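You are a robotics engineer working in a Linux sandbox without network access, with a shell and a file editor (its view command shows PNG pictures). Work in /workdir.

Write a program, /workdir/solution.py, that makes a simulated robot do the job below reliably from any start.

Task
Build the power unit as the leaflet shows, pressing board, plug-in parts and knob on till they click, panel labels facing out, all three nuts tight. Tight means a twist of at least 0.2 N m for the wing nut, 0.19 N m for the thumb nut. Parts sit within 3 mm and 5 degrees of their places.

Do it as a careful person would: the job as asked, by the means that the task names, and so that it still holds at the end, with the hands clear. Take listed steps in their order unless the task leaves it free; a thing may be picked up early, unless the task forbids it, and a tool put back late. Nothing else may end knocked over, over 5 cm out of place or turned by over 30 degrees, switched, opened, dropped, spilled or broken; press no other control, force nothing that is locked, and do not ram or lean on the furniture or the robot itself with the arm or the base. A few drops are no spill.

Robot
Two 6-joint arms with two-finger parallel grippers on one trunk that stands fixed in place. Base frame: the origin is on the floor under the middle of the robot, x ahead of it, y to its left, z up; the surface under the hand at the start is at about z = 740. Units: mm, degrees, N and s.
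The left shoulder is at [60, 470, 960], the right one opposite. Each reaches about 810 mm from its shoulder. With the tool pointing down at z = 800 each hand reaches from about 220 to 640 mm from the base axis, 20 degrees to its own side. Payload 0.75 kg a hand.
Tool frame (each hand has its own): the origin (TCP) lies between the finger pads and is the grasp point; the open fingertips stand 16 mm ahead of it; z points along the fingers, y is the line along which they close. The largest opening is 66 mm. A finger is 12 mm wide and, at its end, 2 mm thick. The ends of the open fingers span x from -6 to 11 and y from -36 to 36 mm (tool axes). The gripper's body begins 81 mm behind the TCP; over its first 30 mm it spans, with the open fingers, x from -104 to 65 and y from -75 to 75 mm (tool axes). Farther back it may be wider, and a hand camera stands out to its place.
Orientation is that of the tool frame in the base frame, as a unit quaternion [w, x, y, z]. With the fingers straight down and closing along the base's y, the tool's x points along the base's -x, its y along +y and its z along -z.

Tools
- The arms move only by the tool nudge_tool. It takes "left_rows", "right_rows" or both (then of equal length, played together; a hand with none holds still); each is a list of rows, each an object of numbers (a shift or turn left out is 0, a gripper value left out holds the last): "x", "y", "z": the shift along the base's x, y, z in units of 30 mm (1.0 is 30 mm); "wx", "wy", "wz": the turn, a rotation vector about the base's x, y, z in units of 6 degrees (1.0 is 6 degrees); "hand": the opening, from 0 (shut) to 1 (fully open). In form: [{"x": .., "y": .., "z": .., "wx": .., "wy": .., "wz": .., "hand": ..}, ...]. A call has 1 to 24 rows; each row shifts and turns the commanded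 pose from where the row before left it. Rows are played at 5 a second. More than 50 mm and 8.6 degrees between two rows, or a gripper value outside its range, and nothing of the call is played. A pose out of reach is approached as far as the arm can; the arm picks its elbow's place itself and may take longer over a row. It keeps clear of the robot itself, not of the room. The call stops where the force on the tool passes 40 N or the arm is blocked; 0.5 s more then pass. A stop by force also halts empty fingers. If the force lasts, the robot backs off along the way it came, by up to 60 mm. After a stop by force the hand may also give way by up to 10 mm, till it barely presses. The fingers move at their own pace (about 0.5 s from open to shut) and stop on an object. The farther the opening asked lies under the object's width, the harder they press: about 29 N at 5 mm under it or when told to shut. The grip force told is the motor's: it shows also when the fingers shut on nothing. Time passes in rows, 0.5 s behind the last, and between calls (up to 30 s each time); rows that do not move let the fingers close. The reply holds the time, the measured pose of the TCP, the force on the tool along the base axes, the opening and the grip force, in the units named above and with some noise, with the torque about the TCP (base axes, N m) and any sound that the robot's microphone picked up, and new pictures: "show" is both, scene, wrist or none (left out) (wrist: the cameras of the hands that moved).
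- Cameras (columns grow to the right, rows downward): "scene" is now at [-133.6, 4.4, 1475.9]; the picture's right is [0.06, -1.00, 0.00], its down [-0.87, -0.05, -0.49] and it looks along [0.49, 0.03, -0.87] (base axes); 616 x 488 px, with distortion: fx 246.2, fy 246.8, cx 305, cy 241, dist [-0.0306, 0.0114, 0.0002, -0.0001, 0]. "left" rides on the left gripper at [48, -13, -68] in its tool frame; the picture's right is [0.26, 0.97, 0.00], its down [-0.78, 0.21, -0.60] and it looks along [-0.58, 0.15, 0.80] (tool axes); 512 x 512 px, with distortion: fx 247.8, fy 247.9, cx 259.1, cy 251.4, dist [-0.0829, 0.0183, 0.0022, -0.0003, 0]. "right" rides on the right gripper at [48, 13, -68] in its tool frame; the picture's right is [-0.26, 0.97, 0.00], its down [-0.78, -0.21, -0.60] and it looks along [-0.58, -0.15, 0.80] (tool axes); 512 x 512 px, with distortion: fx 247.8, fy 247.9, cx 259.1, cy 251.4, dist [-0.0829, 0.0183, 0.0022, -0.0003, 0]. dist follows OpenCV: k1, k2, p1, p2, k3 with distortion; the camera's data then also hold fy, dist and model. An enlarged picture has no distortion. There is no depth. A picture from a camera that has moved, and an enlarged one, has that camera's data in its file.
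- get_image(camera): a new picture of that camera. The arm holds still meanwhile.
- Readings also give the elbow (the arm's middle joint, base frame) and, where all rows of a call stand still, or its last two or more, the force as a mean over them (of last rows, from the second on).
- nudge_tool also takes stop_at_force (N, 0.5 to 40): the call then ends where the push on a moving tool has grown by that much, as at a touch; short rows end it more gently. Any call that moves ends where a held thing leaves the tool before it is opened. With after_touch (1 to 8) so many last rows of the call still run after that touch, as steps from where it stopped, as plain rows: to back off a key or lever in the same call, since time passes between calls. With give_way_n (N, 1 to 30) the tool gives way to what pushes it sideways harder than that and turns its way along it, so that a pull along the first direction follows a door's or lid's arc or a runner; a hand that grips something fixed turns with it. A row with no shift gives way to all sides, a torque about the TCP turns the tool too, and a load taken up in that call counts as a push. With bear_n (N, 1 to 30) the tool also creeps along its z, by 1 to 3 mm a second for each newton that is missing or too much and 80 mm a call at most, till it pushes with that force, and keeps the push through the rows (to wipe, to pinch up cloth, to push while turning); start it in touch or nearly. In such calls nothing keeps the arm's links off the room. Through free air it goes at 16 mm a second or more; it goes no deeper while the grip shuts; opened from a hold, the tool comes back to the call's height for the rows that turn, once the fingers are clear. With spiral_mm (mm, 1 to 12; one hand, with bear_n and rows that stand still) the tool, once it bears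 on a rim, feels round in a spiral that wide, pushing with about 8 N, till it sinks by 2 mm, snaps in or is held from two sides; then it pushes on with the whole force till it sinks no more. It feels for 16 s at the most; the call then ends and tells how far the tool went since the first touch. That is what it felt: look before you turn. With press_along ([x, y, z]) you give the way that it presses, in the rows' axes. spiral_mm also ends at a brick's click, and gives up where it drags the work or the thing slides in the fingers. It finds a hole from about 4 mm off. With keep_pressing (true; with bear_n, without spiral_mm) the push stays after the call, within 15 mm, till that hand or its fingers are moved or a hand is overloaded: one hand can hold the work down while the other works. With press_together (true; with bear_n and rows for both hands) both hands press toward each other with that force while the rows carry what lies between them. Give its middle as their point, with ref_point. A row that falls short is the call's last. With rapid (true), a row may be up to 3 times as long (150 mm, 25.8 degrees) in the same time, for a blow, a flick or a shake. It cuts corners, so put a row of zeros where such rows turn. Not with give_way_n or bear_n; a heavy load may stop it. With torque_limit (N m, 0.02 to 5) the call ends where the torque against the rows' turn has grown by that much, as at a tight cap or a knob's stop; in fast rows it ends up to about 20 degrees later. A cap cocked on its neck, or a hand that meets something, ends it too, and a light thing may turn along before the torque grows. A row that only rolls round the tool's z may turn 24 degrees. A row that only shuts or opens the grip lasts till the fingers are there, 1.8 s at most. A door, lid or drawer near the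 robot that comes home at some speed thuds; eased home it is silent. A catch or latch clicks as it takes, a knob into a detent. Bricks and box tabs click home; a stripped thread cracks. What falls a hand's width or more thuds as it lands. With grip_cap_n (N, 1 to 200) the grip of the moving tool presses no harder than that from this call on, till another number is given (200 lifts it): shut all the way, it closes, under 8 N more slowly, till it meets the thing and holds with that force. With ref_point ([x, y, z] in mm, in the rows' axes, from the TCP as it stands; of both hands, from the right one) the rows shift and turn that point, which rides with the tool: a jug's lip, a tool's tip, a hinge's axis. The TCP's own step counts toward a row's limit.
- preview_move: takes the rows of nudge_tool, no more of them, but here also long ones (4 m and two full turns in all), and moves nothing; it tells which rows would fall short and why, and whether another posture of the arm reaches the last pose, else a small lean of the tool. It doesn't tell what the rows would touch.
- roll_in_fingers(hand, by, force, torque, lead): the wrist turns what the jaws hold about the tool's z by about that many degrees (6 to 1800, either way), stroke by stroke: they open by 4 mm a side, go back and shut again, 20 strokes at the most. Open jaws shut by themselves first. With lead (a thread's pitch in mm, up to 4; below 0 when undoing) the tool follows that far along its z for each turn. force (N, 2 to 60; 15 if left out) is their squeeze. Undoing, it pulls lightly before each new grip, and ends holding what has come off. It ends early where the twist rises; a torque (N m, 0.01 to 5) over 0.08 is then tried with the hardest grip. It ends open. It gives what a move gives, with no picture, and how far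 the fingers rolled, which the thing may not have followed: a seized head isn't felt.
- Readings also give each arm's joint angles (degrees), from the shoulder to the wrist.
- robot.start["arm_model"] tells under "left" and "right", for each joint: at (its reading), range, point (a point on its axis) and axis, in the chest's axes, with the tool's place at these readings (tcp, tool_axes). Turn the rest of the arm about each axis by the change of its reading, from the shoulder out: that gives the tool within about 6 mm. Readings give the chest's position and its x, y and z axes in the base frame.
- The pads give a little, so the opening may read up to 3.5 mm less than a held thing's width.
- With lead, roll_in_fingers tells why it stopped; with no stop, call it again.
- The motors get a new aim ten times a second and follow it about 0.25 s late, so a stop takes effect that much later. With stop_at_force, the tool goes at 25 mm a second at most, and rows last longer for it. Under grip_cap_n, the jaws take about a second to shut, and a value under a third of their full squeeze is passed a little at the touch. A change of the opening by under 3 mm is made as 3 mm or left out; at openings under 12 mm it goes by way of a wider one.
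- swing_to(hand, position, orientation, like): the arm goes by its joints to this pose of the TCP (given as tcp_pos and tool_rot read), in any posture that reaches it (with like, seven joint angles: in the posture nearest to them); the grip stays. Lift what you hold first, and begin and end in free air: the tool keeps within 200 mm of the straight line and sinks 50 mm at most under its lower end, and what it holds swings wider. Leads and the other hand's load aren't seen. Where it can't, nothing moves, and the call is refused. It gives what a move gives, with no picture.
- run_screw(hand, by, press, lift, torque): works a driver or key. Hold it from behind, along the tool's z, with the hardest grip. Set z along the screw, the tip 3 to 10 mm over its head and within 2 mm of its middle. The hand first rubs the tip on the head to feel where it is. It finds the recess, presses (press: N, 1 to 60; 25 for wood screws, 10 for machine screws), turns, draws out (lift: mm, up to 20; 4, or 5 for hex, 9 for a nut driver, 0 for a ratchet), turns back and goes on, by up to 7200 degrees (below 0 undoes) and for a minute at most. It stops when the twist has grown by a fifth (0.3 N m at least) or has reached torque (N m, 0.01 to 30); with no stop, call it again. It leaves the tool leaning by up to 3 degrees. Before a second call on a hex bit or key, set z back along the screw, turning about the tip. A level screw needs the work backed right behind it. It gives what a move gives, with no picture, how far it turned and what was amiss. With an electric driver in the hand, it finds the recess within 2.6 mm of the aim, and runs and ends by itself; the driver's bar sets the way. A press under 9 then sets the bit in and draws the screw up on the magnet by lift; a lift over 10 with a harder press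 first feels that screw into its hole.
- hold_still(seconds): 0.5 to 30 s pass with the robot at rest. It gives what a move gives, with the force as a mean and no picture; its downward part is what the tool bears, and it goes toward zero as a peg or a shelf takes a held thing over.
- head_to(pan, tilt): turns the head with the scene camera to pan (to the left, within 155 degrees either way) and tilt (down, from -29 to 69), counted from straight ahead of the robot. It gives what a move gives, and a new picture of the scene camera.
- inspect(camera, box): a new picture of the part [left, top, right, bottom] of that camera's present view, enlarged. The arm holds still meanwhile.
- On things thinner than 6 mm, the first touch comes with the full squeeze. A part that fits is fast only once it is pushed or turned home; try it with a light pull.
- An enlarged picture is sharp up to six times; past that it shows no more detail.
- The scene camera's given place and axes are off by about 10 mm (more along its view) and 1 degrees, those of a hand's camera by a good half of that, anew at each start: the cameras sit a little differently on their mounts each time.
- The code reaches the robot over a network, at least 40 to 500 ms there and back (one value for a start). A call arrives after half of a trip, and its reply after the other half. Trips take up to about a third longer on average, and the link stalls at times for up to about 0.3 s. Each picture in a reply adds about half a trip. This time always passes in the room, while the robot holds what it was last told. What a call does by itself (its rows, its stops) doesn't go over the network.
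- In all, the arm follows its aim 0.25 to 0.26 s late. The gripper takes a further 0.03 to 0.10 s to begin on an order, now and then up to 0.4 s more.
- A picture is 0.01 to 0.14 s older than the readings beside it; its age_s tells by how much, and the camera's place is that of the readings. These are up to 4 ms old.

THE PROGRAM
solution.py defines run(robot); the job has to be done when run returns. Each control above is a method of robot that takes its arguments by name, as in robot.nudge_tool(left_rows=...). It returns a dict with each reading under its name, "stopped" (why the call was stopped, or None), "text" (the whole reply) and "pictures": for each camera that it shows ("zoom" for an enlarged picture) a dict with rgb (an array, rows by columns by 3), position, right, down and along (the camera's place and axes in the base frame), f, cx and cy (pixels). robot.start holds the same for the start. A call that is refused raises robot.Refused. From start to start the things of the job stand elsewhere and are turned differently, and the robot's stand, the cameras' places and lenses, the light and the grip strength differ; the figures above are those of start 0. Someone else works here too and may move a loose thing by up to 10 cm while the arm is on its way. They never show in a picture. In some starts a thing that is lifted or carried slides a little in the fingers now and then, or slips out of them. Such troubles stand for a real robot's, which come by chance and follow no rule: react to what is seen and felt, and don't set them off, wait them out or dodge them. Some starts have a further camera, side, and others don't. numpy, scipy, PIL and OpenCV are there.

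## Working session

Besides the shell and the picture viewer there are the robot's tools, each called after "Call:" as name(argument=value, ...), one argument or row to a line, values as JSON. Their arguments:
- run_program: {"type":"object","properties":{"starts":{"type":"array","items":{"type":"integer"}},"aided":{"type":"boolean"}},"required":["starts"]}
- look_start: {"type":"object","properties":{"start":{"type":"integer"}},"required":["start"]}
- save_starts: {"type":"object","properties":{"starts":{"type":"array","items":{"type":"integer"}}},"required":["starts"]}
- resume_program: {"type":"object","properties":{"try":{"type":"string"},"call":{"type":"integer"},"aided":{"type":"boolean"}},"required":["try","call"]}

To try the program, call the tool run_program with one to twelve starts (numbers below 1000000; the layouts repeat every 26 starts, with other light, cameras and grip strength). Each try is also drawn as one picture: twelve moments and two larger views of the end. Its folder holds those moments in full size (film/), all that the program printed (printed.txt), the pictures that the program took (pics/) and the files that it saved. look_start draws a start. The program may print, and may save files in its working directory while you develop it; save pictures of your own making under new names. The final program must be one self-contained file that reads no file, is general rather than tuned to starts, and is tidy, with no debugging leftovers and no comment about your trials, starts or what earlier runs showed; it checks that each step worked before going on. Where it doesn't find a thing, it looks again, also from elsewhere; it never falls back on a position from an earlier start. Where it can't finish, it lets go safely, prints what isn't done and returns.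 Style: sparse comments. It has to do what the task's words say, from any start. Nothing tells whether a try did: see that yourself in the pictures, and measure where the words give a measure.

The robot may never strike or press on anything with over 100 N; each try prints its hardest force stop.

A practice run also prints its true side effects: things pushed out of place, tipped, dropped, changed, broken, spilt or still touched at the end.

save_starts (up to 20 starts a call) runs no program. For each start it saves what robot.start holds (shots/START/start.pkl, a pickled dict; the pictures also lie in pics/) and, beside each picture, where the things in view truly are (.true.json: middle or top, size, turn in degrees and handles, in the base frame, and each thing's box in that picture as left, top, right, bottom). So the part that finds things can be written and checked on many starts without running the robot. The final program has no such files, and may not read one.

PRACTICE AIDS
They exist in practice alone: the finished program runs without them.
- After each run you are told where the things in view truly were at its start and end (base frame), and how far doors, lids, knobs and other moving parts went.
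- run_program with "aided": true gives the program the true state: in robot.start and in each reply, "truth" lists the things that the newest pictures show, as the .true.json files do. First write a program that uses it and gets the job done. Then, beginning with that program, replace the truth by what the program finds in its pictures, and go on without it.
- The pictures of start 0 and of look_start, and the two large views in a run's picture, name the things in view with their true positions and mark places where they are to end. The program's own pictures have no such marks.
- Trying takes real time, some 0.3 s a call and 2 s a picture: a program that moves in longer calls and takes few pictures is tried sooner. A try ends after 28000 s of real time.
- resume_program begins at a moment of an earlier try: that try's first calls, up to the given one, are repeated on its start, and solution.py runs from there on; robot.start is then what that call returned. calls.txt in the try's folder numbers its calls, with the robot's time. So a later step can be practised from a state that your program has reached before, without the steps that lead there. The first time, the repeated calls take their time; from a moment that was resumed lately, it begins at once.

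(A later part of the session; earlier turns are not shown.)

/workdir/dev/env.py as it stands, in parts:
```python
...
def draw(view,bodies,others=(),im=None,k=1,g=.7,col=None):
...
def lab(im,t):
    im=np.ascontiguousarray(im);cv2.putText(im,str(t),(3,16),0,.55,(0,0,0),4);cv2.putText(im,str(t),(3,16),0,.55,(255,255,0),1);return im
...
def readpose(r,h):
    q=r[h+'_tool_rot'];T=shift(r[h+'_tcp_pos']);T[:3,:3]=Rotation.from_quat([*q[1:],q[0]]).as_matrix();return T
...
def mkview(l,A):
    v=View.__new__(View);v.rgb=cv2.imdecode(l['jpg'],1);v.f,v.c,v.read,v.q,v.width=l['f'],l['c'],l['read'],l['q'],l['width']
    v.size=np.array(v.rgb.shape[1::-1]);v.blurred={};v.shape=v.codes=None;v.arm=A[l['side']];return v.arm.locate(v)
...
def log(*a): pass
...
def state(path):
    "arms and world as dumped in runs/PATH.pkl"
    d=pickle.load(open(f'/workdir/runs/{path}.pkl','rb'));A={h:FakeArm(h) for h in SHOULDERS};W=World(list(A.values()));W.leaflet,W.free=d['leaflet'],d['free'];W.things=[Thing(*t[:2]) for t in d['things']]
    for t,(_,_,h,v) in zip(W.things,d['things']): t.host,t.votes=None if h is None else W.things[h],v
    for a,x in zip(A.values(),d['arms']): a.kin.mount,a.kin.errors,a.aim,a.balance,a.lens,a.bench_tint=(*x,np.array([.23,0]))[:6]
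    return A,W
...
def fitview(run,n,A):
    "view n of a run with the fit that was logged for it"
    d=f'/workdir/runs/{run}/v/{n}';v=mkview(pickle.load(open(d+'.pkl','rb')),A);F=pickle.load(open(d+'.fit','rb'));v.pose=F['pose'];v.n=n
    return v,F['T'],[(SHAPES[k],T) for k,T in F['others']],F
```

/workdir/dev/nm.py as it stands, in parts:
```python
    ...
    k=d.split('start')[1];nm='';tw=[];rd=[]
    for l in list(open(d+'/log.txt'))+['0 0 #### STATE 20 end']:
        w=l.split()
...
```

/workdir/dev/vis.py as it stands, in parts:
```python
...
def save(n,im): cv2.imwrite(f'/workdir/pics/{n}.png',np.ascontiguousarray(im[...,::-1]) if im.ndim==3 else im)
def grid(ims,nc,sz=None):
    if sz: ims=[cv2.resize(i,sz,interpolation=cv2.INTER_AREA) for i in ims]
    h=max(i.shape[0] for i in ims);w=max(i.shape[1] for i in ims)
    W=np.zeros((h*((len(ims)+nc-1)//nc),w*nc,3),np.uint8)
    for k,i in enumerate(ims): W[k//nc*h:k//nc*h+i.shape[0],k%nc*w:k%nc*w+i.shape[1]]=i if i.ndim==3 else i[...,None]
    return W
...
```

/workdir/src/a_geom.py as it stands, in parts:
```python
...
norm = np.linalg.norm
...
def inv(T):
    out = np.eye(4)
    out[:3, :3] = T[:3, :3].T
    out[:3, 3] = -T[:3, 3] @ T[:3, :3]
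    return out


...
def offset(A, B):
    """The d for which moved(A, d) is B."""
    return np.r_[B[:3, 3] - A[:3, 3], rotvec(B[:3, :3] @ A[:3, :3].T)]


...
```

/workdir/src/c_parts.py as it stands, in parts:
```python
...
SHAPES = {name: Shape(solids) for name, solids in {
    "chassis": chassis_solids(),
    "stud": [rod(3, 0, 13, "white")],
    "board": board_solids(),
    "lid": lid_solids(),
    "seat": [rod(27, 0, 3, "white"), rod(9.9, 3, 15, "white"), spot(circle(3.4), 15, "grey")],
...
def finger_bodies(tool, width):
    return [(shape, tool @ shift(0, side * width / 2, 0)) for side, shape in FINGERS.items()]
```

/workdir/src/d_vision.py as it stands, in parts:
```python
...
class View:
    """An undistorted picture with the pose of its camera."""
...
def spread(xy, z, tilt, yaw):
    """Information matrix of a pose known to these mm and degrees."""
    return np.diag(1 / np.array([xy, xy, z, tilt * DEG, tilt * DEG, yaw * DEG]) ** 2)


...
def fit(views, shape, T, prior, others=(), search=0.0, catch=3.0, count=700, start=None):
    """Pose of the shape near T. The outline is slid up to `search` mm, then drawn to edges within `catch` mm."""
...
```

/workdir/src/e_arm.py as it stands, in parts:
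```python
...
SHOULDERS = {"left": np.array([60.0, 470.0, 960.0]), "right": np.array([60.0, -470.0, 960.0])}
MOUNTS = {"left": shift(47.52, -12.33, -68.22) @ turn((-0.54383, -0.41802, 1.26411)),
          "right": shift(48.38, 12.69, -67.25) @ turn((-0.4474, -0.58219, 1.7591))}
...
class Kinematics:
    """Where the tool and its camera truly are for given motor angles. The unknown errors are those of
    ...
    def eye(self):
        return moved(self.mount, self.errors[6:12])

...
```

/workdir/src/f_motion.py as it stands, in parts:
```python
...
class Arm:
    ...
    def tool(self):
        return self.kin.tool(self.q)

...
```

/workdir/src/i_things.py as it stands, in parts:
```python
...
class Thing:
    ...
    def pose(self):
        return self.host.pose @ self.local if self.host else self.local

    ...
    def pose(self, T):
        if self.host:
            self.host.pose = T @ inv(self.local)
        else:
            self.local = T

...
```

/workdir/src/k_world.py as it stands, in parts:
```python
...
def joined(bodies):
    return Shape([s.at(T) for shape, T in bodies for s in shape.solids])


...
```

```bash
cd /workdir && sed -n 60,200p src/d_vision.py; sed -n 56,63p dev/env.py | cut -c1-260; sed -n 91,96p dev/env.py | cut -c1-260; sed -n 276,297p src/k_world.py
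```

```text
    def sample(self, pixels, sigma):
        p = pixels.astype(np.float32)
        return cv2.remap(self.features(sigma), p[..., 0], p[..., 1], cv2.INTER_LINEAR,
                         borderMode=cv2.BORDER_REPLICATE)


class Outline:
    """Points on the edges of a posed shape that a view should show, with the step in colour at each."""

    def __init__(self, view, shape, T, others=(), count=900):
        self.view, self.points = view, np.zeros((0, 3))
        eye = view.pose[:3, 3]
        front = (shape.planes[:, :3] @ apply(inv(T), eye) + shape.planes[:, 3] > 0)[shape.faces].sum(1)
        edge = np.flatnonzero((front == 1) | (front == 2) & ~shape.smooth)
        a, b = shape.a[edge], shape.b[edge]
        ends = np.r_[0, np.cumsum(norm(b - a, axis=1))]
        along = np.interp((np.arange(6000) + 0.5) * ends[-1] / 6000, ends, np.arange(len(ends)))
        e = along.astype(int)
        points, tangents = a[e] + (b - a)[e] * (along - e)[:, None], unit(b - a)[e]
        pixels = view.project(apply(T, points))
        run = view.project(apply(T, points + 0.1 * tangents)) - pixels
        length = np.cumsum(norm(run, axis=1) * ends[-1] / 600 * view.inside(pixels))
        i = np.flatnonzero(np.diff(length // max(length[-1] / count, 2.5), prepend=0) > 0)
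        n, pixels, run = len(i), pixels[i], unit(run[i])
        across = np.c_[-run[:, 1], run[:, 0]]
        rays = view.rays(np.vstack([pixels - 1.2 * across, pixels + 1.2 * across, pixels]))
        depth, colour, normal, who = cast([(shape, T), *others], eye, rays)
        reach = norm(apply(T, points[i]) - eye, axis=1)
        depth, colour, who = depth.reshape(3, n), colour.reshape(3, n), who.reshape(3, n)
        covered = (depth[2] < reach - 0.7) | ((who[:2] > 0) & (depth[:2] < reach - 3)).any(0)
        crease = ((normal[:n] * normal[n:2 * n]).sum(1) < 0.8) | (who[0] != who[1])
        rise = np.where(colour[:2] == COLOUR["finger"], 1, normal[:2 * n, 2].reshape(2, n))
        look = LOOKS[colour[:2]] * np.interp(rise, (-1, 0, 0.7, 1), view.shades)[..., None]
        step = (look[1] - look[0]) * contrast(look[..., :1].mean(0))
        keep = ~covered & (crease | (colour[0] != colour[1]))
        signed = (norm(step, axis=1) > 0.13) & ((colour[:2] != COLOUR["metal"]).all(0) | (norm(step, axis=1) > 0.3))
        self.points, self.tangents = points[i][keep], tangents[i][keep]
        self.step, self.signed = unit(step[keep]).astype(np.float32), signed[keep]
        self.weight = np.where(self.signed, 1.0, np.where(colour[0] != colour[1], 0.6, 0.2)[keep])
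        self.edge, self.along = edge[e[i]][keep], (along - e)[i][keep]

    def __len__(self):
        return len(self.points)

    def place(self, T):
        """Pixels, normals in the picture and the pixels' motion along them per motion of the pose."""
        view, world = self.view, apply(T, self.points)
        pixels = view.project(world)
        run = unit(view.project(world + 0.1 * self.tangents @ T[:3, :3].T) - pixels)
        across = np.c_[-run[:, 1], run[:, 0]]
        z = np.maximum((world - view.pose[:3, 3]) @ view.pose[:3, 2], 1.0)[:, None]
        pull = np.c_[across * view.f, -(across * (pixels - view.c)).sum(1)] / z @ view.pose[:3, :3].T
        return pixels, across, np.c_[pull, np.cross(world - T[:3, 3], pull)]

    def response(self, pixels, across, reach, pitch):
        """How much like the expected edge the picture is, 0 to 1, at steps along each normal."""
        steps = np.arange(-reach - 1, reach + 2) * pitch
        line = self.view.sample(pixels[:, None] + steps[None, :, None] * across[:, None], max(0.9, 0.6 * pitch))
        change = (line[:, 2:] - line[:, :-2]) * contrast(line[..., :1].mean(1, keepdims=True))
        size = np.sqrt(np.einsum("ijk,ijk->ij", change, change))
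        toward = np.maximum(np.einsum("ijk,ik->ij", change, self.step), 0)
        size = np.where(self.signed[:, None], toward * toward / (size + 1e-6), size)
        return size / (size + np.where(self.signed, 0.06, 0.04)[:, None].astype(np.float32))

    def match(self, T, reach, pitch, spread):
        """Offset of the likeliest edge at each point, its strength, and the motion matrix."""
        pixels, across, J = self.place(T)
        r = self.response(pixels, across, reach + 1, pitch)
        left, mid, right = r[:, :-2], r[:, 1:-1], r[:, 2:]
        steps = np.arange(-reach, reach + 1) * pitch
        rank = np.where((mid >= left) & (mid > right), mid ** 2 * np.exp(-0.5 * (steps / spread) ** 2), 0)
        i, k = np.arange(len(r)), rank.argmax(1)
        left, mid, right = left[i, k], mid[i, k], right[i, k]
        fine = np.clip(0.5 * (left - right) / (left - 2 * mid + right - 1e-9), -0.5, 0.5)
        strength = np.clip((mid - 0.15) / 0.35, 0, 1) * (rank[i, k] > 0) * self.view.inside(pixels, 2)
        return steps[k] + fine * pitch, strength, J

    def slide(self, T, reach):
        """The shift in the picture, within reach pixels, at which the outline matches best."""
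        pitch = 1 if reach < 10 else 2 if reach < 36 else 3 if reach < 66 else 5
        n = int(reach / pitch) + 1
        f = self.view.features(max(0.9, 0.6 * pitch))[::pitch, ::pitch]
        g = np.concatenate([cv2.Sobel(f, -1, 1, 0), cv2.Sobel(f, -1, 0, 1)], 2) / 4 * contrast(f[..., :1])
        g /= np.sqrt(np.einsum("ijk,ijk->ij", g, g))[..., None] + 0.08
        g = np.pad(g, ((n, n + 1), (n, n + 1), (0, 0)))
        pixels, across, _ = self.place(T)
        across, total = across.astype(np.float32), np.zeros((2 * n + 1, 2 * n + 1), np.float32)
        chosen = np.flatnonzero(self.view.inside(pixels, 0))
        chosen = chosen[::len(chosen) // 250 + 1]
        for i, (u, v) in zip(chosen, np.rint(pixels[chosen] / pitch).astype(int)):
            patch = g[v:v + 2 * n + 1, u:u + 2 * n + 1]
            if self.signed[i]:
                total += np.maximum(patch @ np.outer(across[i], self.step[i]).ravel(), 0) ** 2
            else:
                total += self.weight[i] * (patch[..., 0] * across[i, 0] + patch[..., 3] * across[i, 1]) ** 2
        far = (np.arange(-n, n + 1) / n) ** 2
        total *= 1 - 0.08 * (far[:, None] + far[None])
        v, u = np.unravel_index(total.argmax(), total.shape)
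        return (np.array([u, v]) - n) * pitch, total[v, u] / (self.weight[chosen].sum() + 1e-6)


class Fit:
    """A pose found in pictures, with the share of the outline that was seen and its information matrix."""

    def __init__(self, pose, score=0.0, info=None, count=0):
        self.pose, self.score, self.count = pose, score, count
        self.info = np.zeros((6, 6)) if info is None else info


def best_of(fits):
    return max(fits, key=lambda f: f.score)


def spread(xy, z, tilt, yaw):
    """Information matrix of a pose known to these mm and degrees."""
    return np.diag(1 / np.array([xy, xy, z, tilt * DEG, tilt * DEG, yaw * DEG]) ** 2)


def blunt(info, limit):
    """The information that is left when an error with the information `limit` is added."""
    return info - info @ np.linalg.solve(info + limit, info)


def fit(views, shape, T, prior, others=(), search=0.0, catch=3.0, count=700, start=None):
    """Pose of the shape near T. The outline is slid up to `search` mm, then drawn to edges within `catch` mm."""
    views = views if isinstance(views, list) else [views]
    expected, T = T, T if start is None else start

    def outlines():
        found = [Outline(v, v.shape or shape, T, [*others, *v.hand], count) for v in views]
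        return [o for o in found if len(o) >= 12]

    lines = outlines()
    if lines and search:
        view = lines[0].view
        middle = apply(T, lines[0].points.mean(0))
        slid = view.project(middle) + lines[0].slide(T, min(search * view.scale(middle), 150))[0]
        ray, eye = view.rays(slid), view.pose[:3, 3]
        pull = prior[:3, :3] @ ray
        T = shift(eye + ray * (pull @ (middle - eye)) / (pull @ ray) - middle) @ T
        lines = outlines()
def readpose(r,h):
    q=r[h+'_tool_rot'];T=shift(r[h+'_tcp_pos']);T[:3,:3]=Rotation.from_quat([*q[1:],q[0]]).as_matrix();return T
class FakeArm:
    def __init__(s,side): s.balance=np.ones(3);s.side=side;s.kin=Kinematics(side);s.shoulder=shift(SHOULDERS[side])
    locate=Arm.locate
def mkview(l,A):
    v=View.__new__(View);v.rgb=cv2.imdecode(l['jpg'],1);v.f,v.c,v.read,v.q,v.width=l['f'],l['c'],l['read'],l['q'],l['width']
    v.size=np.array(v.rgb.shape[1::-1]);v.blurred={};v.shape=v.codes=None;v.arm=A[l['side']];return v.arm.locate(v)
def state(path):
    "arms and world as dumped in runs/PATH.pkl"
    d=pickle.load(open(f'/workdir/runs/{path}.pkl','rb'));A={h:FakeArm(h) for h in SHOULDERS};W=World(list(A.values()));W.leaflet,W.free=d['leaflet'],d['free'];W.things=[Thing(*t[:2]) for t in d['things']]
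    for t,(_,_,h,v) in zip(W.things,d['things']): t.host,t.votes=None if h is None else W.things[h],v
    for a,x in zip(A.values(),d['arms']): a.kin.mount,a.kin.errors,a.aim,a.balance,a.lens,a.bench_tint=(*x,np.array([.23,0]))[:6]
    return A,W
        snap(view, [(shape, panel.pose), (fingers, hand.pose)], [], "panel")  #D
        load.seen = min(panel.score, hand.score) > 0.35
        if load.seen:
            own, pose = arm.close_view(apply(tool @ load.pose, shape.corners), 9), inv(hand.pose) @ panel.pose
            edge = fit(own, shape, own.tool @ pose, grip_prior(own.tool, pose, (0.05, 0.3, 0.05, 0.7, 0.05, 1)),
                       self.bodies(load.thing), catch=2)
            log("panel", panel.score, hand.score, edge.score, offset(load.pose, pose) * U, offset(pose, inv(own.tool) @ edge.pose) * U)  #D
            snap(own, [(shape, edge.pose)], self.bodies(load.thing), "edge")  #D
            load.pose = inv(own.tool) @ edge.pose if edge.score > 0.4 else pose
        load.thing.pose = arm.tool @ load.pose

    def sight_held(self, load, doubt=0.0):
        """Renews a thing's place in the fingers. The farther it seems to have moved, the clearer that has to show."""
        arm, thing = load.arm, load.thing
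        view, others = arm.close_view(apply(arm.tool @ load.pose, thing.shape.corners), 9), self.bodies(thing)
        tool, T = view.tool, view.tool @ load.pose
        firm, slid, askew = (grip_prior(tool, load.pose, give, 4 * thing.kind.rolls) for give in GIVE)

        def merit(f):
            ways = [offset(tool @ pose, f.pose) for pose in load.anchors]
            return f.score - min(0.16, *(0.005 * norm(way[:3]) + 0.3 * norm(way[3:]) for way in ways))
```

```bash
cd /workdir && cat > /tmp/a1.py <<'E'
exec(open('/workdir/dev/env.py').read())
run='051_start375';A,W=state(run+'/state56')
def V(n): return mkview(pickle.load(open(f'/workdir/runs/{run}/v/{n}.pkl','rb')),A)
ims=[]
for n in (58,65,71,72,68):
    v=V(n);fs=joined(finger_bodies(np.eye(4),v.width));h=v.hand;v.hand=[]
    f=fit(v,fs,v.tool,spread(10,10,.05,.05),(),6)
    print(n,v.size,round(v.f,1),v.c.round(1),round(f.score,2),(offset(np.eye(4),inv(v.tool)@f.pose)*U).round(1), (inv(v.tool)@v.pose)[:3,3].round(1))
    ims.append(lab(draw(v,[(fs,v.tool)]),str(n)))
v,T,o,F=fitview(run,71,A);rel=inv(F['tool'])@T
v=V(72);f=fit(v,SHAPES['seat'],v.tool@rel,spread(10,10,.05,.05),(),6);print(f.score,offset(rel,inv(v.tool)@f.pose)*U)
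ims.append(draw(v,[(SHAPES['seat'],v.tool@rel)]))
save('c1',grid(ims,3,(520,520)))
E
python3 /tmp/a1.py
```

```text
58 [512 512] 815.4 [266.1 484.7] 0.82 [ 1.7 -0.4 -1.   0.   0.  -0. ] [ 61.  -14.5 -78.3]
65 [512 512] 786.6 [263.9 361. ] 0.54 [ 0.3 -0.   2.1  0.  -0.  -0. ] [ 61.  -14.5 -78.3]
71 [512 512] 746.9 [260.3 362.4] 0.54 [ 0.3 -0.   2.1  0.  -0.  -0. ] [ 61.  -14.5 -78.3]
72 [512 512] 247.8 [258.6 250.9] 0.76 [ 1.4 -0.2  0.1  0.  -0.  -0. ] [ 61.  -14.5 -78.3]
68 [512 512] 247.8 [258.6 250.9] 0.76 [ 1.3 -0.2  0.2  0.  -0.  -0. ] [ 61.  -14.5 -78.3]
0.7118783847407557 [ 0.19 -0.06 -0.24 -0.   -0.   -0.  ]
```

View /workdir/pics/c1.png

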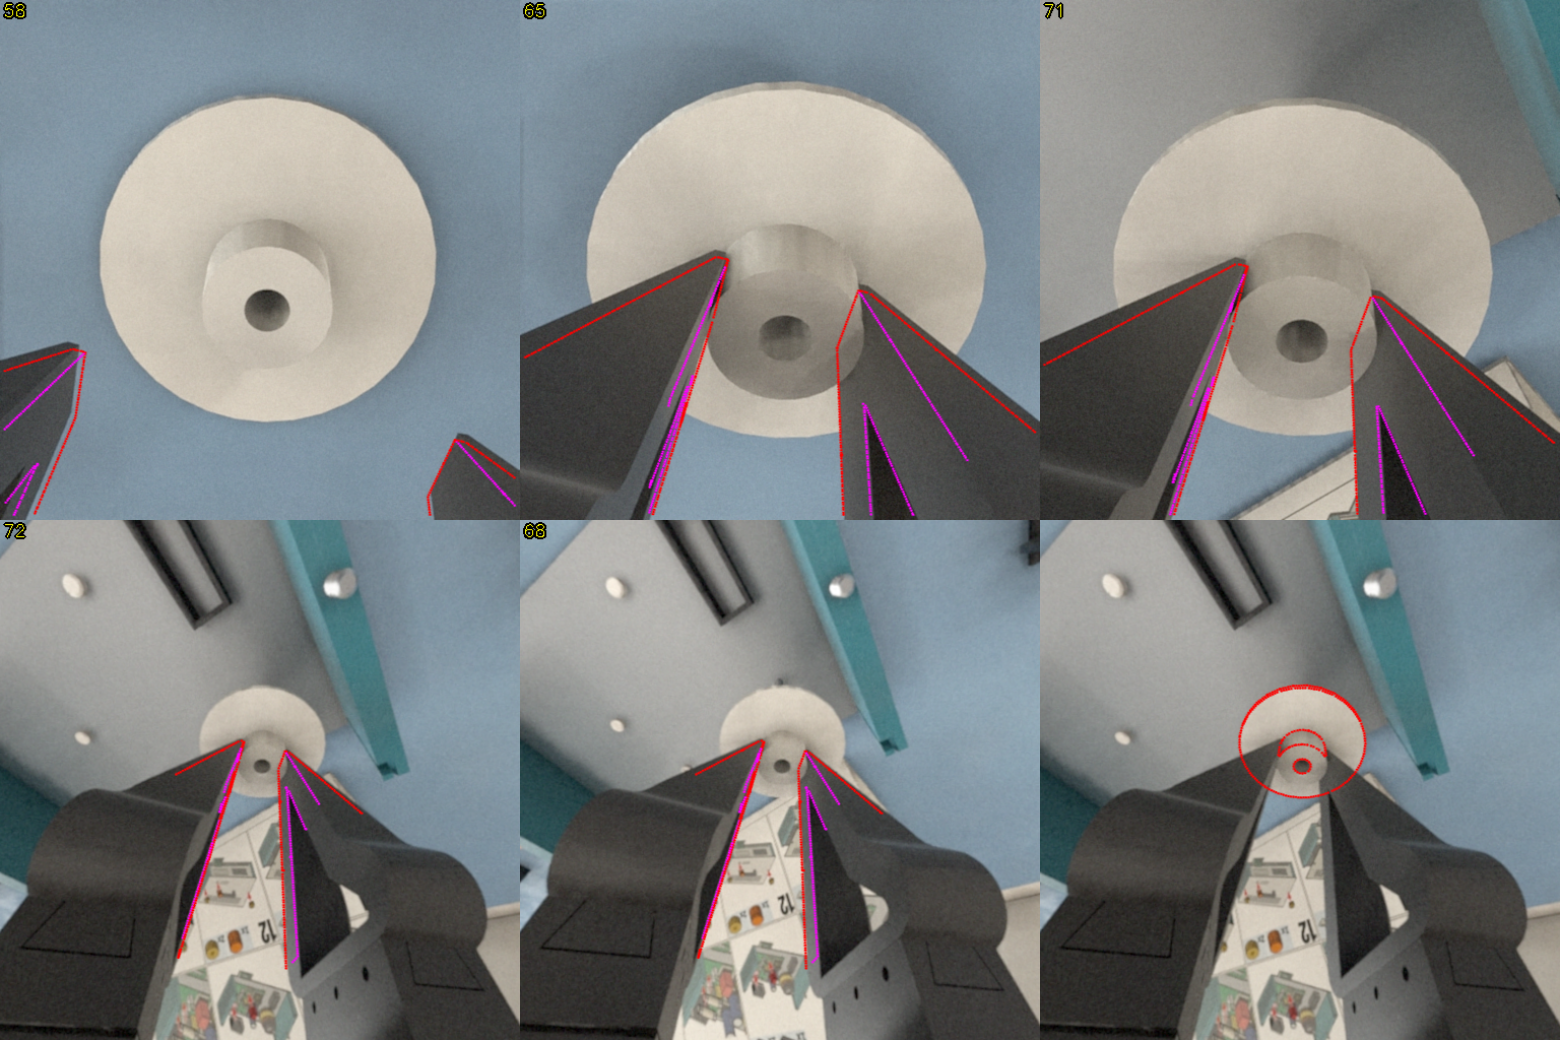

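```bash
cd /workdir && sed -n 55,110p src/e_arm.py; cat > /tmp/a2.py <<'E'
exec(open('/workdir/dev/env.py').read())
import re
np.set_printoptions(suppress=True,linewidth=200,precision=1)
for d in sorted(glob.glob('/workdir/runs/05[01]_*')):
    run=d.split('/')[-1];st=sorted(glob.glob(d+'/state*'),key=lambda s:int(s.split('state')[1][:-4]))[0]
    A,W=state(run+'/'+os.path.basename(st)[:-4]);a=A['left']
    h=[l for l in open(d+'/log.txt') if ' held ' in l][0]
    print(run[-3:],round(a.lens[0][0,0],1),(a.kin.mount-MOUNTS['left'])[:3,3],a.kin.errors/Kinematics.SPREAD,h[h.index('['):][:16])
E
python3 /tmp/a2.py
```

```text
    return np.minimum(q - LOWEST, HIGHEST - q).min(-1)


class Kinematics:
    """Where the tool and its camera truly are for given motor angles. The unknown errors are those of
    the shoulder's seat (6), the camera's mount (6), the joints' zeros (6), sag (6) and runout (12)."""

    SPREAD = np.r_[[2.5] * 3, [0.4 * DEG] * 3, [0.5] * 3, [0.3 * DEG] * 3, np.array([1, 1, 1, 3, 3, 3]) * DEG,
                   np.array([0.01, 0.08, 0.08, 0.2, 0.2, 0.5]) * DEG / 1000, [0.25 * DEG] * 12]

    def __init__(self, side):
        self.shoulder, self.mount, self.errors = shift(SHOULDERS[side]), MOUNTS[side], np.zeros(len(self.SPREAD))
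        self.shunned = []

    @property
    def base(self):
        return moved(self.shoulder, self.errors[:6])

    @property
    def eye(self):
        return moved(self.mount, self.errors[6:12])

    def causes(self, q):
        return np.array([np.ones(6), gravity(chain(self.shoulder, q)), np.sin(q), np.cos(q)])

    def bent(self, q):
        return (self.causes(q) * self.errors[12:].reshape(4, 6)).sum(0)

    def tool(self, q):
        return chain(self.base, q + self.bent(q))[-1]

    def rough_joints(self, T):
        return joints_for(inv(self.base) @ T) - self.errors[12:18]

    def joints(self, T):
        q = self.rough_joints(T)
        return q + self.errors[12:18] - self.bent(q)

    def strain(self, tools):
        """How awkward it is to come down on these poses; infinite out of reach, and higher where the arm has failed."""
        q, above = self.rough_joints(tools), self.rough_joints(raised(tools, 60))
        elbow, pitch = np.moveaxis(np.minimum(q, above)[..., (2, 4)], -1, 0) / DEG
        room = np.minimum(slack(q), slack(above)) / DEG
        cost = ((np.maximum(55 - elbow, 0) / 25) ** 3 + (np.maximum(35 - pitch, 0) / 30) ** 2
                + np.maximum(6 - room, 0) / 20 + np.maximum(elbow - 120, 0) / 50 + 0.01 * q[..., 5] ** 2)
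        for T in self.shunned:
            cost += np.exp(-(((tools - T)[..., :3, :] / (0.4, 0.4, 0.4, 50)) ** 2).sum((-1, -2)))
        return np.where(room > 0, cost, np.inf)

    def camera(self, q):
        """The camera's pose, and its motion per error."""
        frames = chain(self.base, q + self.bent(q))
        T = frames[-1] @ self.eye
        J, seat = jacobian(frames, T[:3, 3]), np.eye(6)
        seat[:3, 3:] = -skew(T[:3, 3] - frames[0, :3, 3])
        return T, np.hstack([seat, np.kron(np.eye(2), frames[-1, :3, :3]), *[J * c for c in self.causes(q)]])
312 247.8 [-3.2 -4.3 -3.7] [ 0.  -0.6 -0.   0.4 -1.2 -0.1 -0.7  0.4  0.2  0.4 -0.1 -0.  -0.3  0.5  0.1  1.3  0.4 -0.   0.   0.  -0.4 -0.4 -0.   0.3 -0.  -0.3 -0.5 -0.1  0.4  0.  -0.2  0.4  0.  -0.1 -0.   0. ] [0.0 0.0 -0.1 -0
330 247.8 [-0.   2.4  8. ] [ 0.3 -0.4 -0.7 -0.   0.5  0.1 -0.8  0.5  0.4  0.5 -0.4 -0.1  0.2 -0.3  0.3  0.2  0.6  0.6  0.  -0.3 -0.1 -0.4 -0.6  0.1  0.9  0.5 -0.6 -0.  -0.3 -0.2 -1.   0.2  0.5 -0.4  0.4 -0.2] [0.0 -0.0 0.0 -0
336 247.8 [ 9.  -0.2 -3.8] [ 0.2  0.9 -0.2 -0.3 -0.2  0.5  0.6  0.8  0.7  0.5 -1.3 -0.5  1.3  0.2  0.2 -1.3 -0.2  0.   0.  -0.1 -0.4  0.2 -0.4  0.  -0.2 -0.1 -1.1  0.5  0.7 -0.2 -0.3  0.3  0.2 -0.1  0.2 -0.1] [0.2 0.1 -0.0 -0
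337 247.8 [-4.6  0.3 -1.4] [ 0.1 -0.7 -0.1 -0.3  0.4  0.  -1.4  0.7  0.3  0.5  0.2 -0.1  0.1 -0.2  0.  -0.2  0.2  0.8  0.  -0.1  0.8 -0.3 -0.  -0.  -0.5 -0.1 -0.4 -0.2 -0.7  0.2 -0.2  0.2  0.3 -0.8 -0.2  0.2] [0.2 0.1 -0.1 -0
339 247.8 [12.6 -4.8 -8.2] [-0.1 -1.2 -0.2  0.2 -0.4 -0.5  2.1  0.1  0.1  0.5 -1.2 -0.4 -1.2  0.3 -0.3  1.2  0.1  0.6  0.  -0.1  0.1  1.3  0.6 -0.1 -0.2 -0.2 -0.9 -0.3 -0.6  0.   0.1  0.2  0.4  0.1  0.  -0.2] [1.7 -0.2 -1.9 -
341 247.8 [ 3.6 -3.9 -2.4] [-0.2 -0.  -0.7 -0.1 -0.5 -0.3 -0.2  0.7  0.9  0.8 -0.9 -0.4 -0.7  0.2  0.2  0.6 -0.  -0.8  0.  -0.2 -0.2  0.4 -0.  -0.2 -0.2 -0.3 -1.3 -0.1 -0.2 -0.   0.4  0.2  0.7  0.1  0.2 -0.3] [-0.3 0.0 0.2 -0
343 247.8 [ 3.  -3.1 -0.2] [-0.   0.5 -0.7 -0.3  0.6  0.1 -0.3  0.6  0.7  0.3 -0.8 -0.2  0.3 -0.5  0.2 -0.5 -0.1  0.7  0.   0.1 -0.2 -0.2 -0.4  0.1  0.1  0.1  0.2 -0.1 -0.5 -0.  -0.3  0.2  0.3 -0.1 -0.   0.1] [-0.1 0.1 -0.0 -
347 247.8 [ 1.6 -7.  -3.8] [-0.3 -0.  -0.3  0.   1.1 -0.3 -0.2  0.7  1.1  0.4 -0.6 -0.2 -0.8 -0.3 -0.2  0.2 -0.4  1.3  0.  -0.2 -0.1  0.4 -1.2  0.2 -0.  -0.2 -0.4 -0.1 -0.8  0.   0.   0.6  1.   0.4  0.8 -0.3] [1.1 0.0 -0.4 -0
351 247.8 [ 4.7 -2.7 -0.5] [ 0.2 -0.5 -0.2 -0.9 -0.   0.1  0.2  0.6  1.1  0.3 -1.  -0.3  0.3  0.2 -0.1 -1.  -0.5  0.4  0.  -0.2 -0.4 -0.2 -0.5 -0.1 -0.1 -0.   0.2 -0.  -0.2 -0.1 -0.5  0.4  0.7 -0.   0.1  0.1] [0.0 0.1 -0.2 -0
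355 247.8 [3.5 0.3 0.1] [ 0.3  0.1 -0.5 -0.6 -0.6  0.5 -0.6  0.7  0.7  0.5 -0.6 -0.3  1.3  0.1  0.5 -0.9  0.7 -0.2  0.  -0.2 -0.5 -0.1 -0.2 -0.2 -0.2 -0.1 -0.1 -0.  -0.2 -0.3 -0.1  0.2  0.8 -0.1  0.4  0. ] [-0.2 0.1 0.0 0.
358 247.8 [ 3.1 -0.6  0.5] [ 0.2 -0.5 -0.7 -0.3  0.4  0.1 -0.   0.3  1.6  0.3 -0.9 -0.1  0.2 -0.3  0.1  0.1  0.5  0.2  0.  -0.  -0.4  0.7 -0.2  0.3 -0.1 -0.1 -0.4 -0.  -0.7  0.1  0.2  0.3  0.5  0.2  0.3 -0.1] [-0.1 -0.1 -0.0 
359 247.8 [ 8.3 -1.2 -3.5] [-0.1 -0.4 -1.   0.3  0.1 -0.2  0.2  0.3  0.8  0.4 -1.2 -0.3 -0.6 -0.6  0.6  1.1 -0.2 -0.6  0.  -0.  -0.7 -0.2 -0.1 -0.4  1.1  0.7  0.1  0.1  0.6 -0.1 -0.3 -0.2 -0.2 -0.1  0.2 -0.2] [0.1 -0.0 0.1 -0
365 247.8 [ 2.2 -0.5  6. ] [-0.2 -1.  -0.6  0.3  0.4 -0.5 -0.3  0.7  0.8  0.7 -0.8 -0.3 -1.3  0.1 -0.4  1.3  0.1  0.6  0.   0.  -0.3  0.4 -0.4 -0.2 -0.5 -0.1 -0.2  0.4  0.2 -0.1  0.3  0.1  0.2 -0.3  0.1 -0. ] [-0.2 0.1 0.0 -0
367 247.8 [ 5.6 -3.4 -4.9] [-0.3 -0.1 -0.7 -0.2 -0.6 -0.3  0.   0.5  0.8  0.6 -0.9 -0.4 -0.7  0.2  0.1  0.6 -0.1 -0.8  0.  -0.  -0.   0.3 -0.1  0.2 -0.3 -0.2 -1.  -0.1  0.  -0.1  0.3 -0.   0.5  0.1  0.3 -0.3] [-0.2 -0.0 0.1 -
368 247.8 [13.2  1.  -2.5] [-0.3 -0.9 -1.3  0.9 -0.4 -0.5  0.6  0.4  1.8  0.6 -1.8 -0.2 -1.2  0.   0.3  1.6  0.5  1.6  0.  -0.  -0.7  0.2 -0.5 -0.2  0.1 -0.5 -1.7  0.2  0.6  0.1 -0.2  0.5  0.4  0.6 -0.1 -0.3] [0.1 -0.1 0.1 0.
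373 247.8 [ 0.2  0.4 -4. ] [-0.3  0.1 -0.7 -0.2  1.  -0.3 -0.1  0.5  0.7  0.4 -0.5 -0.1 -0.7 -0.2 -0.4  0.2 -0.3  1.2  0.  -0.2  0.3  0.3 -0.5 -0.2 -0.  -0.2 -0.4  0.1 -0.6  0.1 -0.1  0.3  0.2 -0.  -0.1 -0.3] [-0.0 0.0 -0.2 -
375 247.8 [11.5 -2.  -9.2] [ 0.1 -0.6  1.5 -0.1 -0.   0.1  4.1 -0.4 -1.7  0.6 -0.9 -0.4  0.3  0.2  0.2  0.1  0.9  0.2  0.  -0.3  0.5  0.6  1.8  0.5 -0.1  0.1 -0.4 -0.9 -0.7 -0.1 -0.1  0.2  0.3  0.1 -0.1  0.2] [3.2 -0.5 -4.2 0
376 247.8 [ 1.9 -0.9 -1.6] [ 0.1 -0.1 -0.3 -0.8 -0.3  0.2 -0.   0.7  0.3  0.7 -0.6 -0.3  0.6  0.3  0.2 -1.1 -0.5  0.9  0.  -0.3 -0.7  0.2  0.2 -0.5 -0.2 -0.  -1.2 -0.1  0.3  0.1 -0.6  0.6  0.7 -0.1  0.2 -0. ] [0.3 0.1 0.0 -0.
378 247.8 [ 0.5 -5.  -4.1] [-0.  -0.4 -1.  -0.2  1.2  0.2 -0.6  0.9  0.5  0.5 -0.7 -0.4  0.5 -0.6 -0.1 -0.6 -0.1 -0.8  0.   0.1 -0.5  0.6 -0.2  0.2  0.1  0.1 -0.4  0.5  0.3 -0.2  0.1  0.3  0.2  0.1  0.3 -0.2] [0.2 0.1 -0.2 -0
379 247.8 [  0.1  -3.5 -10.2] [-0.1  0.3 -0.4 -0.1  0.3 -0.1 -0.7  1.3  0.2  0.5 -0.2 -0.6 -0.1 -0.3  0.8  0.5 -0.8 -0.8  0.  -0.2 -0.7 -0.4  0.2 -0.1  0.1  0.4 -0.4 -0.1 -0.8  0.1 -0.4 -0.   0.3 -0.3 -0.3 -0. ] [0.2 0.3 0.1 -0.
380 247.8 [ 2.9 -0.8  2. ] [-0.1 -1.3 -0.4  0.6  0.1 -0.3 -0.4  0.6  0.9  0.6 -0.7 -0.3 -0.7  0.3  0.2  1.2  0.3 -0.3  0.  -0.6 -0.6  0.4 -0.4 -0.1  0.2 -0.3 -0.5 -0.1 -0.   0.   0.2  0.2  1.3  0.3  0.6  0. ] [0.8 -0.0 0.0 -0
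381 247.8 [ 0.2 -1.8  4.6] [ 0.3  0.  -0.1 -0.6 -0.5  0.5 -0.4  0.8  0.8  0.4 -0.6 -0.4  1.3  0.3  0.3 -0.8  0.7 -0.2  0.  -0.2 -0.5 -0.3 -0.2 -0.2 -0.1  0.   0.  -0.2 -0.1 -0.1 -0.4  0.1  0.6 -0.1  0.4  0.1] [0.2 0.1 0.0 -0.
383 247.8 [ 10.5  -1.4 -10.1] [ 0.4 -0.1 -1.3 -0.4  0.   0.5  1.2 -0.1  0.2  0.5 -1.1 -0.   1.2  0.1  0.2 -0.7  0.9  0.7  0.  -0.5  0.5 -0.2 -0.7  1.1  0.3 -0.1 -1.4 -0.9  1.1 -0.3 -0.4 -0.6  1.  -0.6  0.9 -0.2] [0.3 -0.3 -0.8 -
386 247.8 [-1.2  4.3 -7.9] [ 0.2  0.5 -0.4 -0.5  0.8  0.4 -2.2  1.1 -0.5  0.5 -0.1 -0.3  1.  -0.5  0.4 -1.   0.1 -0.1  0.  -0.  -0.3  0.  -0.3 -0.5  0.1  0.  -0.4 -0.1  0.3 -0.  -0.   0.1  0.5  0.1  0.4 -0.1] [-1.2 0.3 -0.6 -
```

```bash
cd /workdir && sed -n 200,231p src/d_vision.py; sed -n 25,42p runs/051_start375/trace.txt; cat > /tmp/a1.py <<'E'
exec(open('/workdir/dev/env.py').read())
np.set_printoptions(suppress=True,linewidth=200,precision=1)
run='051_start375';A,W=state(run+'/state56')
for n in (58,65,71,68,72):
    v,T,o,F=fitview(run,n,A);sh=SHAPES[F['name'] or 'chassis']
    for pr in (spread(20,20,.3,3),spread(20,20,5,5)):
      f=fit(v,sh,T,pr,o,0,4);f=fit(v,sh,f.pose,pr,o,0,2)
      print(n,round(f.score,2),offset(T,f.pose)*U,v.pose[:3,3],f.pose[:3,3],norm(v.pose[:3,3]-f.pose[:3,3]))
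E
python3 /tmp/a1.py
```

```text
        lines = outlines()
    if not lines:
        return Fit(expected)
    scale = lines[0].view.scale(apply(T, lines[0].points.mean(0)))
    wide, drawn_at = max(catch * scale, 3.0), T
    for width in [*np.geomspace(wide, 2.5, 3 + int(2 * np.log2(wide / 2.5))), 2.5, 2.5]:
        d = offset(drawn_at, T)
        if norm(d[:3]) + norm(d[3:]) * shape.radius > (4.0 if width > 2.5 else 1.0):
            lines, drawn_at = outlines(), T
            if not lines:
                return Fit(expected)
        pitch = 1 if width < 9 else 2 if width < 20 else 3
        matches = [o.match(T, int(width / pitch + 1), pitch, 0.7 * width) for o in lines]
        error, strength, J = (np.concatenate(x) for x in zip(*matches))
        weight = np.concatenate([o.weight for o in lines])
        trust = 1 / (max(weight.sum() / (120 * len(lines)), 1) * (0.25 * width) ** 2
                     + weight.sum() / len(lines) * (SHAPE_ERROR * scale) ** 2)
        d, back = np.zeros(6), prior @ offset(T, expected)
        for soft in (0.8, 0.45, 0.3):
            w = trust * weight * strength / (1 + ((error - J @ d) / (soft * width)) ** 2) ** 2
            info = (J * w[:, None]).T @ J
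            d = np.linalg.solve(info + prior, J.T @ (w * error) + back)
        T = moved(T, d)
    seen = strength / (1 + ((error - J @ d) / 1.5) ** 4)
    found = Fit(T, float(weight @ seen / weight.sum()), info, len(weight))
    for x in shape.repeats if start is None else ():
        for _ in range(10):
            other = fit(views, shape, expected, prior, others, 0, 1.5, count, found.pose @ shift(x, 0, 0))
            if other.score < found.score + 0.02:
                break
            found = other
    return found
47 r 8 [38.3 28.5 25.4] [510.2 -89.7 966.5] [49.9 35.0 60.0 -29.4 69.8 -149.9] [-8.8 -11.6 -2.2] 45.1
49 r 7 [-115.1 -195.8 -45.6] [396.8 -286.0 921.2] [44.8 5.2 114.4 -35.2 60.2 -160.3] [6.3 6.3 -0.7] 66.0
51 r 7 [131.2 25.8 92.9] [526.0 -259.3 1013.2] [30.1 14.8 80.6 -15.1 64.8 -155.0] [-7.7 -4.5 -3.6] 20.2
53 r 4 [3.3 -111.8 13.7] [532.7 -373.3 1022.7] [24.8 9.6 90.4 -34.7 64.7 -149.8] [10.0 5.0 0.9] 66.0
56 r 27 [-210.1 -98.3 -5.4] [311.1 -469.8 1025.3] [-0.2 -19.4 113.9 0.3 85.7 -0.7] [7.6 -0.2 2.0] 66.0
57 l 8 [13.7 -81.6 -245.4] [313.9 391.6 784.0] [-17.1 9.1 138.0 -0.3 30.1 -4.4] [1.6 -0.8 3.3] 49.9
59 l 1 [-1.5 0.9 -6.1] [312.9 391.8 778.1] [-17.1 10.3 138.2 -0.2 29.0 -6.7] [2.3 -0.1 4.6] 49.9
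60 l 2 [-1.2 -0.4 -11.3] [311.3 391.0 767.8] [-17.0 12.2 138.7 -1.0 26.5 -6.3] [2.0 -1.3 4.0] 49.9
61 l 3 [-0.5 0.2 -11.0] [311.1 392.4 756.4] [-16.7 14.5 138.9 -1.2 23.9 -5.8] [2.3 -0.4 3.2] 49.9
62 l 2 [-1.0 -2.2 -6.5] [310.3 391.6 750.0] [-16.9 15.8 139.1 -1.3 22.4 -6.0] [2.8 0.3 4.2] 49.9
63 l 2 [0.0 0.0 0.0] [309.8 391.5 749.5] [-17.1 15.9 139.2 -0.9 22.3 -6.4] [-0.2 -0.5 6.8] 18.2
64 l 3 [7.7 -1.5 24.3] [309.0 392.6 766.0] [-17.2 12.4 139.0 -0.1 26.3 -6.9] [-1.3 0.6 -7.4] 18.2
66 l 13 [261.5 -106.3 73.0] [574.9 289.2 835.9] [-19.8 46.8 57.7 0.0 73.1 23.7] [-14.6 5.9 0.0] 18.2
69 l 2 [-1.7 0.6 -16.2] [576.2 286.6 826.4] [-19.8 47.7 57.9 -0.5 71.7 23.9] [2.2 -0.5 3.3] 18.2
70 l 4 [-2.8 1.0 -12.7] [575.4 288.4 814.3] [-19.6 48.2 59.3 -0.5 69.7 24.0] [2.7 -1.2 3.3] 18.2
73 l 3 [-2.7 -2.0 -8.1] [574.1 288.6 808.3] [-19.7 48.3 60.4 -0.5 68.5 24.0] [10.4 -3.1 10.1] 18.2
74 l 3 [9.9 2.5 53.7] [576.1 290.5 835.4] [-19.6 46.9 57.6 0.0 73.0 24.0] [0.8 -0.3 -5.1] 18.2
75 l 2 [-6.9 -3.2 -35.9] [576.1 288.6 824.5] [-19.7 47.8 58.0 -0.3 71.7 23.9] [1.8 -0.9 4.3] 18.2
58 0.77 [-0.   0.   0.  -0.   0.   0.1] [258.  390.1 871.5] [310.3 390.9 740.4] 141.18427050944084
58 0.77 [-0.  -0.   0.  -0.   0.1  0.1] [258.  390.1 871.5] [310.3 390.9 740.4] 141.1683721499207
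65 0.6 [-0.  -0.   0.   0.1 -0.   0.2] [254.  388.9 854.3] [309.9 392.7 756.8] 112.42989645362714
65 0.6 [-0.  -0.   0.   0.2 -0.   0.2] [254.  388.9 854.3] [309.8 392.7 756.8] 112.42959652323103
71 0.82 [-0.   0.   0.   0.  -0.   0.2] [526.9 316.3 902. ] [576.2 287.8 805.1] 112.4326163887352
71 0.82 [-0.   0.   0.   0.1 -0.1  0.3] [526.9 316.3 902. ] [576.2 287.8 805.1] 112.43656181848046
68 0.67 [-0.  -0.  -0.  -0.   0.1  0. ] [527.  316.1 924.4] [537.8 208.3 740.8] 213.2392777219522
68 0.68 [-0.  -0.  -0.  -0.   0.1 -0. ] [527.  316.1 924.4] [537.8 208.3 740.7] 213.2487843446344
72 0.71 [ 0. -0. -0. -0.  0.  0.] [526.9 316.3 902. ] [538.5 208.3 740.4] 194.79057584623328
72 0.71 [ 0. -0. -0. -0.  0.  0.] [526.9 316.3 902. ] [538.5 208.3 740.4] 194.78837564276466
```

Call:
save_starts(
  starts=[375,339,383,386,347,368,380],
)

```text
shots/375: start.pkl, pics/000_scene.true.json, pics/000_right.true.json, pics/000_left.true.json
shots/339: start.pkl, pics/000_scene.true.json, pics/000_right.true.json, pics/000_left.true.json
shots/383: start.pkl, pics/000_scene.true.json, pics/000_right.true.json, pics/000_left.true.json
shots/386: start.pkl, pics/000_scene.true.json, pics/000_right.true.json, pics/000_left.true.json, pics/000_side.true.json
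shots/347: start.pkl, pics/000_scene.true.json, pics/000_right.true.json, pics/000_left.true.json
shots/368: start.pkl, pics/000_scene.true.json, pics/000_right.true.json, pics/000_left.true.json
shots/380: start.pkl, pics/000_scene.true.json, pics/000_right.true.json, pics/000_left.true.json
```

```bash
cd /workdir && cat > /tmp/a3.py <<'E'
exec(open('/workdir/dev/env.py').read())
np.set_printoptions(suppress=True,linewidth=200,precision=2)
for d in sorted(glob.glob('/workdir/shots/*'),key=lambda s:int(s.split('/')[-1])):
    r=pickle.load(open(d+'/start.pkl','rb'));o=[]
    for h in SHOULDERS:
        v=View(r['pictures'][h]);o.append(offset(MOUNTS[h],inv(readpose(r,h))@v.read)*U)
    print(d[-3:],*o,r['pictures']['left']['f'])
print({k:v for k,v in r['pictures']['left'].items() if k!='rgb'})
E
python3 /tmp/a3.py; grep -n MOUNTS src/*.py
```

```text
s/0 [-0.3  -0.07  0.09  0.14  0.04  0.01] [-0.12 -0.11 -0.13  0.04 -0.01 -0.  ] 247.8
s/1 [-0.05  0.01 -0.18  0.02  0.1  -0.05] [-0.08 -0.14 -0.08 -0.01  0.03  0.07] 247.8
s/2 [-0.65  0.06  0.74 -0.04  0.    0.03] [-0.28  0.06  0.02 -0.05 -0.    0.16] 247.8
s/3 [-0.05 -0.16  0.09 -0.02 -0.11 -0.05] [-0.03  0.3   0.05  0.05 -0.09 -0.01] 247.8
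s/4 [-0.02  0.1   0.12 -0.13 -0.04 -0.02] [ 0.27  0.13  0.2  -0.03 -0.06 -0.02] 247.8
s/5 [ 0.21  0.29  0.22  0.11 -0.1  -0.02] [ 0.17 -0.04 -0.14  0.04  0.   -0.02] 247.8
s/6 [ 0.21 -0.1   0.11 -0.03 -0.05 -0.03] [ 0.03 -0.1  -0.12 -0.04  0.   -0.06] 247.8
s/7 [-0.15 -0.04 -0.07 -0.07 -0.04 -0.04] [ 0.28  0.19 -0.13 -0.13 -0.06  0.05] 247.8
s/8 [ 0.15 -0.37 -0.04 -0.06  0.08 -0.06] [-0.1   0.2  -0.12  0.    0.12  0.  ] 247.8
s/9 [-0.15 -0.26  0.09  0.03  0.07 -0.04] [ 0.08 -0.1   0.04 -0.01 -0.09  0.03] 247.8
/10 [0.01 0.23 0.19 0.05 0.13 0.07] [-0.18 -0.08  0.1  -0.05  0.13  0.11] 247.8
/11 [ 0.17 -0.08  0.26 -0.04  0.09 -0.01] [ 0.22 -0.04 -0.05 -0.05  0.02 -0.04] 247.8
/12 [-0.02 -0.08  0.06  0.04  0.02  0.1 ] [-1.84 -0.45  2.32 -0.07  0.03  0.11] 247.8
/13 [-0.29 -0.04  0.04 -0.05 -0.02  0.06] [ 0.15 -0.04  0.22 -0.08 -0.15  0.06] 247.8
/14 [-0.13 -0.05  0.23  0.02 -0.07  0.07] [ 0.11 -0.31 -0.12 -0.02 -0.06  0.04] 247.8
/15 [ 0.01 -0.    0.11  0.01 -0.01  0.12] [ 0.34  0.23  0.12 -0.02  0.03  0.14] 247.8
/16 [-0.41  0.01  0.01 -0.06 -0.02 -0.01] [ 0.09 -0.03  0.13 -0.01 -0.08 -0.04] 247.8
/17 [ 0.05 -0.1   0.11 -0.01  0.02 -0.01] [ 0.2   0.07  0.02 -0.12 -0.04 -0.04] 247.8
/18 [-0.19  0.1   0.01  0.01  0.06  0.01] [-0.09 -0.07 -0.09 -0.03  0.07 -0.06] 247.8
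/19 [ 0.15  0.   -0.08 -0.04  0.   -0.06] [ 0.54  0.13  0.11 -0.02 -0.    0.07] 247.8
/20 [ 0.29  0.2   0.02  0.05 -0.12  0.02] [ 0.12  0.2  -0.16 -0.01 -0.15  0.07] 247.8
/21 [ 0.14 -0.11  0.01  0.02  0.06 -0.14] [-0.19 -0.24  0.05  0.07  0.01 -0.15] 247.8
/22 [ 0.05 -0.1  -0.18  0.01  0.12 -0.03] [ 0.11  0.16  0.12 -0.01 -0.03  0.06] 247.8
/23 [-0.05  0.1   0.12  0.   -0.   -0.11] [-0.13  0.16 -0.25 -0.07  0.   -0.01] 247.8
/24 [-0.11 -0.09 -0.29 -0.06  0.03  0.08] [-0.07  0.17 -0.08 -0.04  0.03  0.01] 247.8
/25 [-0.26  0.1   0.03 -0.01  0.13  0.08] [-0.32  0.23  0.09  0.06  0.06  0.09] 247.8
/26 [-0.03  0.09  0.21 -0.01  0.02  0.06] [ 0.14 -0.17  0.   -0.07 -0.    0.02] 247.8
/27 [-0.01 -0.07 -0.03  0.01 -0.07  0.02] [ 0.08  0.16 -0.28  0.01 -0.06  0.07] 247.8
339 [-1.64  0.5   2.29  0.08 -0.04  0.  ] [ 0.01 -0.31 -0.12  0.01 -0.02 -0.04] 247.8
347 [ 0.09  0.04  0.09  0.12 -0.09  0.03] [ 0.04 -0.   -0.16  0.02 -0.11  0.08] 247.8
368 [-0.35 -0.06 -0.01  0.09  0.08  0.04] [ 0.33  0.   -0.03  0.07  0.03 -0.02] 247.8
375 [-3.21  0.61  4.62  0.01 -0.08  0.01] [ 0.32  0.06  0.05 -0.02 -0.09  0.05] 247.8
380 [ 0.15  0.04 -0.1   0.12 -0.04 -0.07] [-0.09  0.26  0.05  0.02 -0.02  0.02] 247.8
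383 [-0.39  0.06  1.05 -0.06  0.14 -0.09] [ 0.01  0.16 -0.28 -0.04 -0.    0.05] 247.8
386 [ 0.44 -0.31  0.52 -0.    0.06 -0.01] [-0.06  0.06 -0.18  0.04 -0.07  0.06] 247.8
{'position': array([ 300.8,   38.7, 1080. ]), 'right': array([-0.25,  0.97,  0.02]), 'down': array([0.78, 0.19, 0.59]), 'along': array([ 0.57,  0.16, -0.81]), 'f': 247.8, 'cx': 259.1, 'cy': 251.4, 'fy': 247.9, 'dist': array([-0.08,  0.02,  0.  , -0.  ,  0.  ]), 'model': 'radial', 'age_s': 0.024}
src/e_arm.py:6:MOUNTS = {"left": shift(47.52, -12.33, -68.22) @ turn((-0.54383, -0.41802, 1.26411)),
src/e_arm.py:66:        self.shoulder, self.mount, self.errors = shift(SHOULDERS[side]), MOUNTS[side], np.zeros(len(self.SPREAD))
src/f_motion.py:282:        view.q = joints_for(inv(self.shoulder) @ view.read @ inv(MOUNTS[self.side]))
src/g_calibrate.py:20:        alone.append(view.copy(MOUNTS[arm.side]))
src/g_calibrate.py:25:        tries = [fit(lightest[k:k + 3], alone[0].shape, shift(MOUNTS[arm.side][:3, :3] @ (*aside, depth)), prior,
src/g_calibrate.py:34:    arm.kin.mount = inv(best.pose) @ MOUNTS[arm.side]
```

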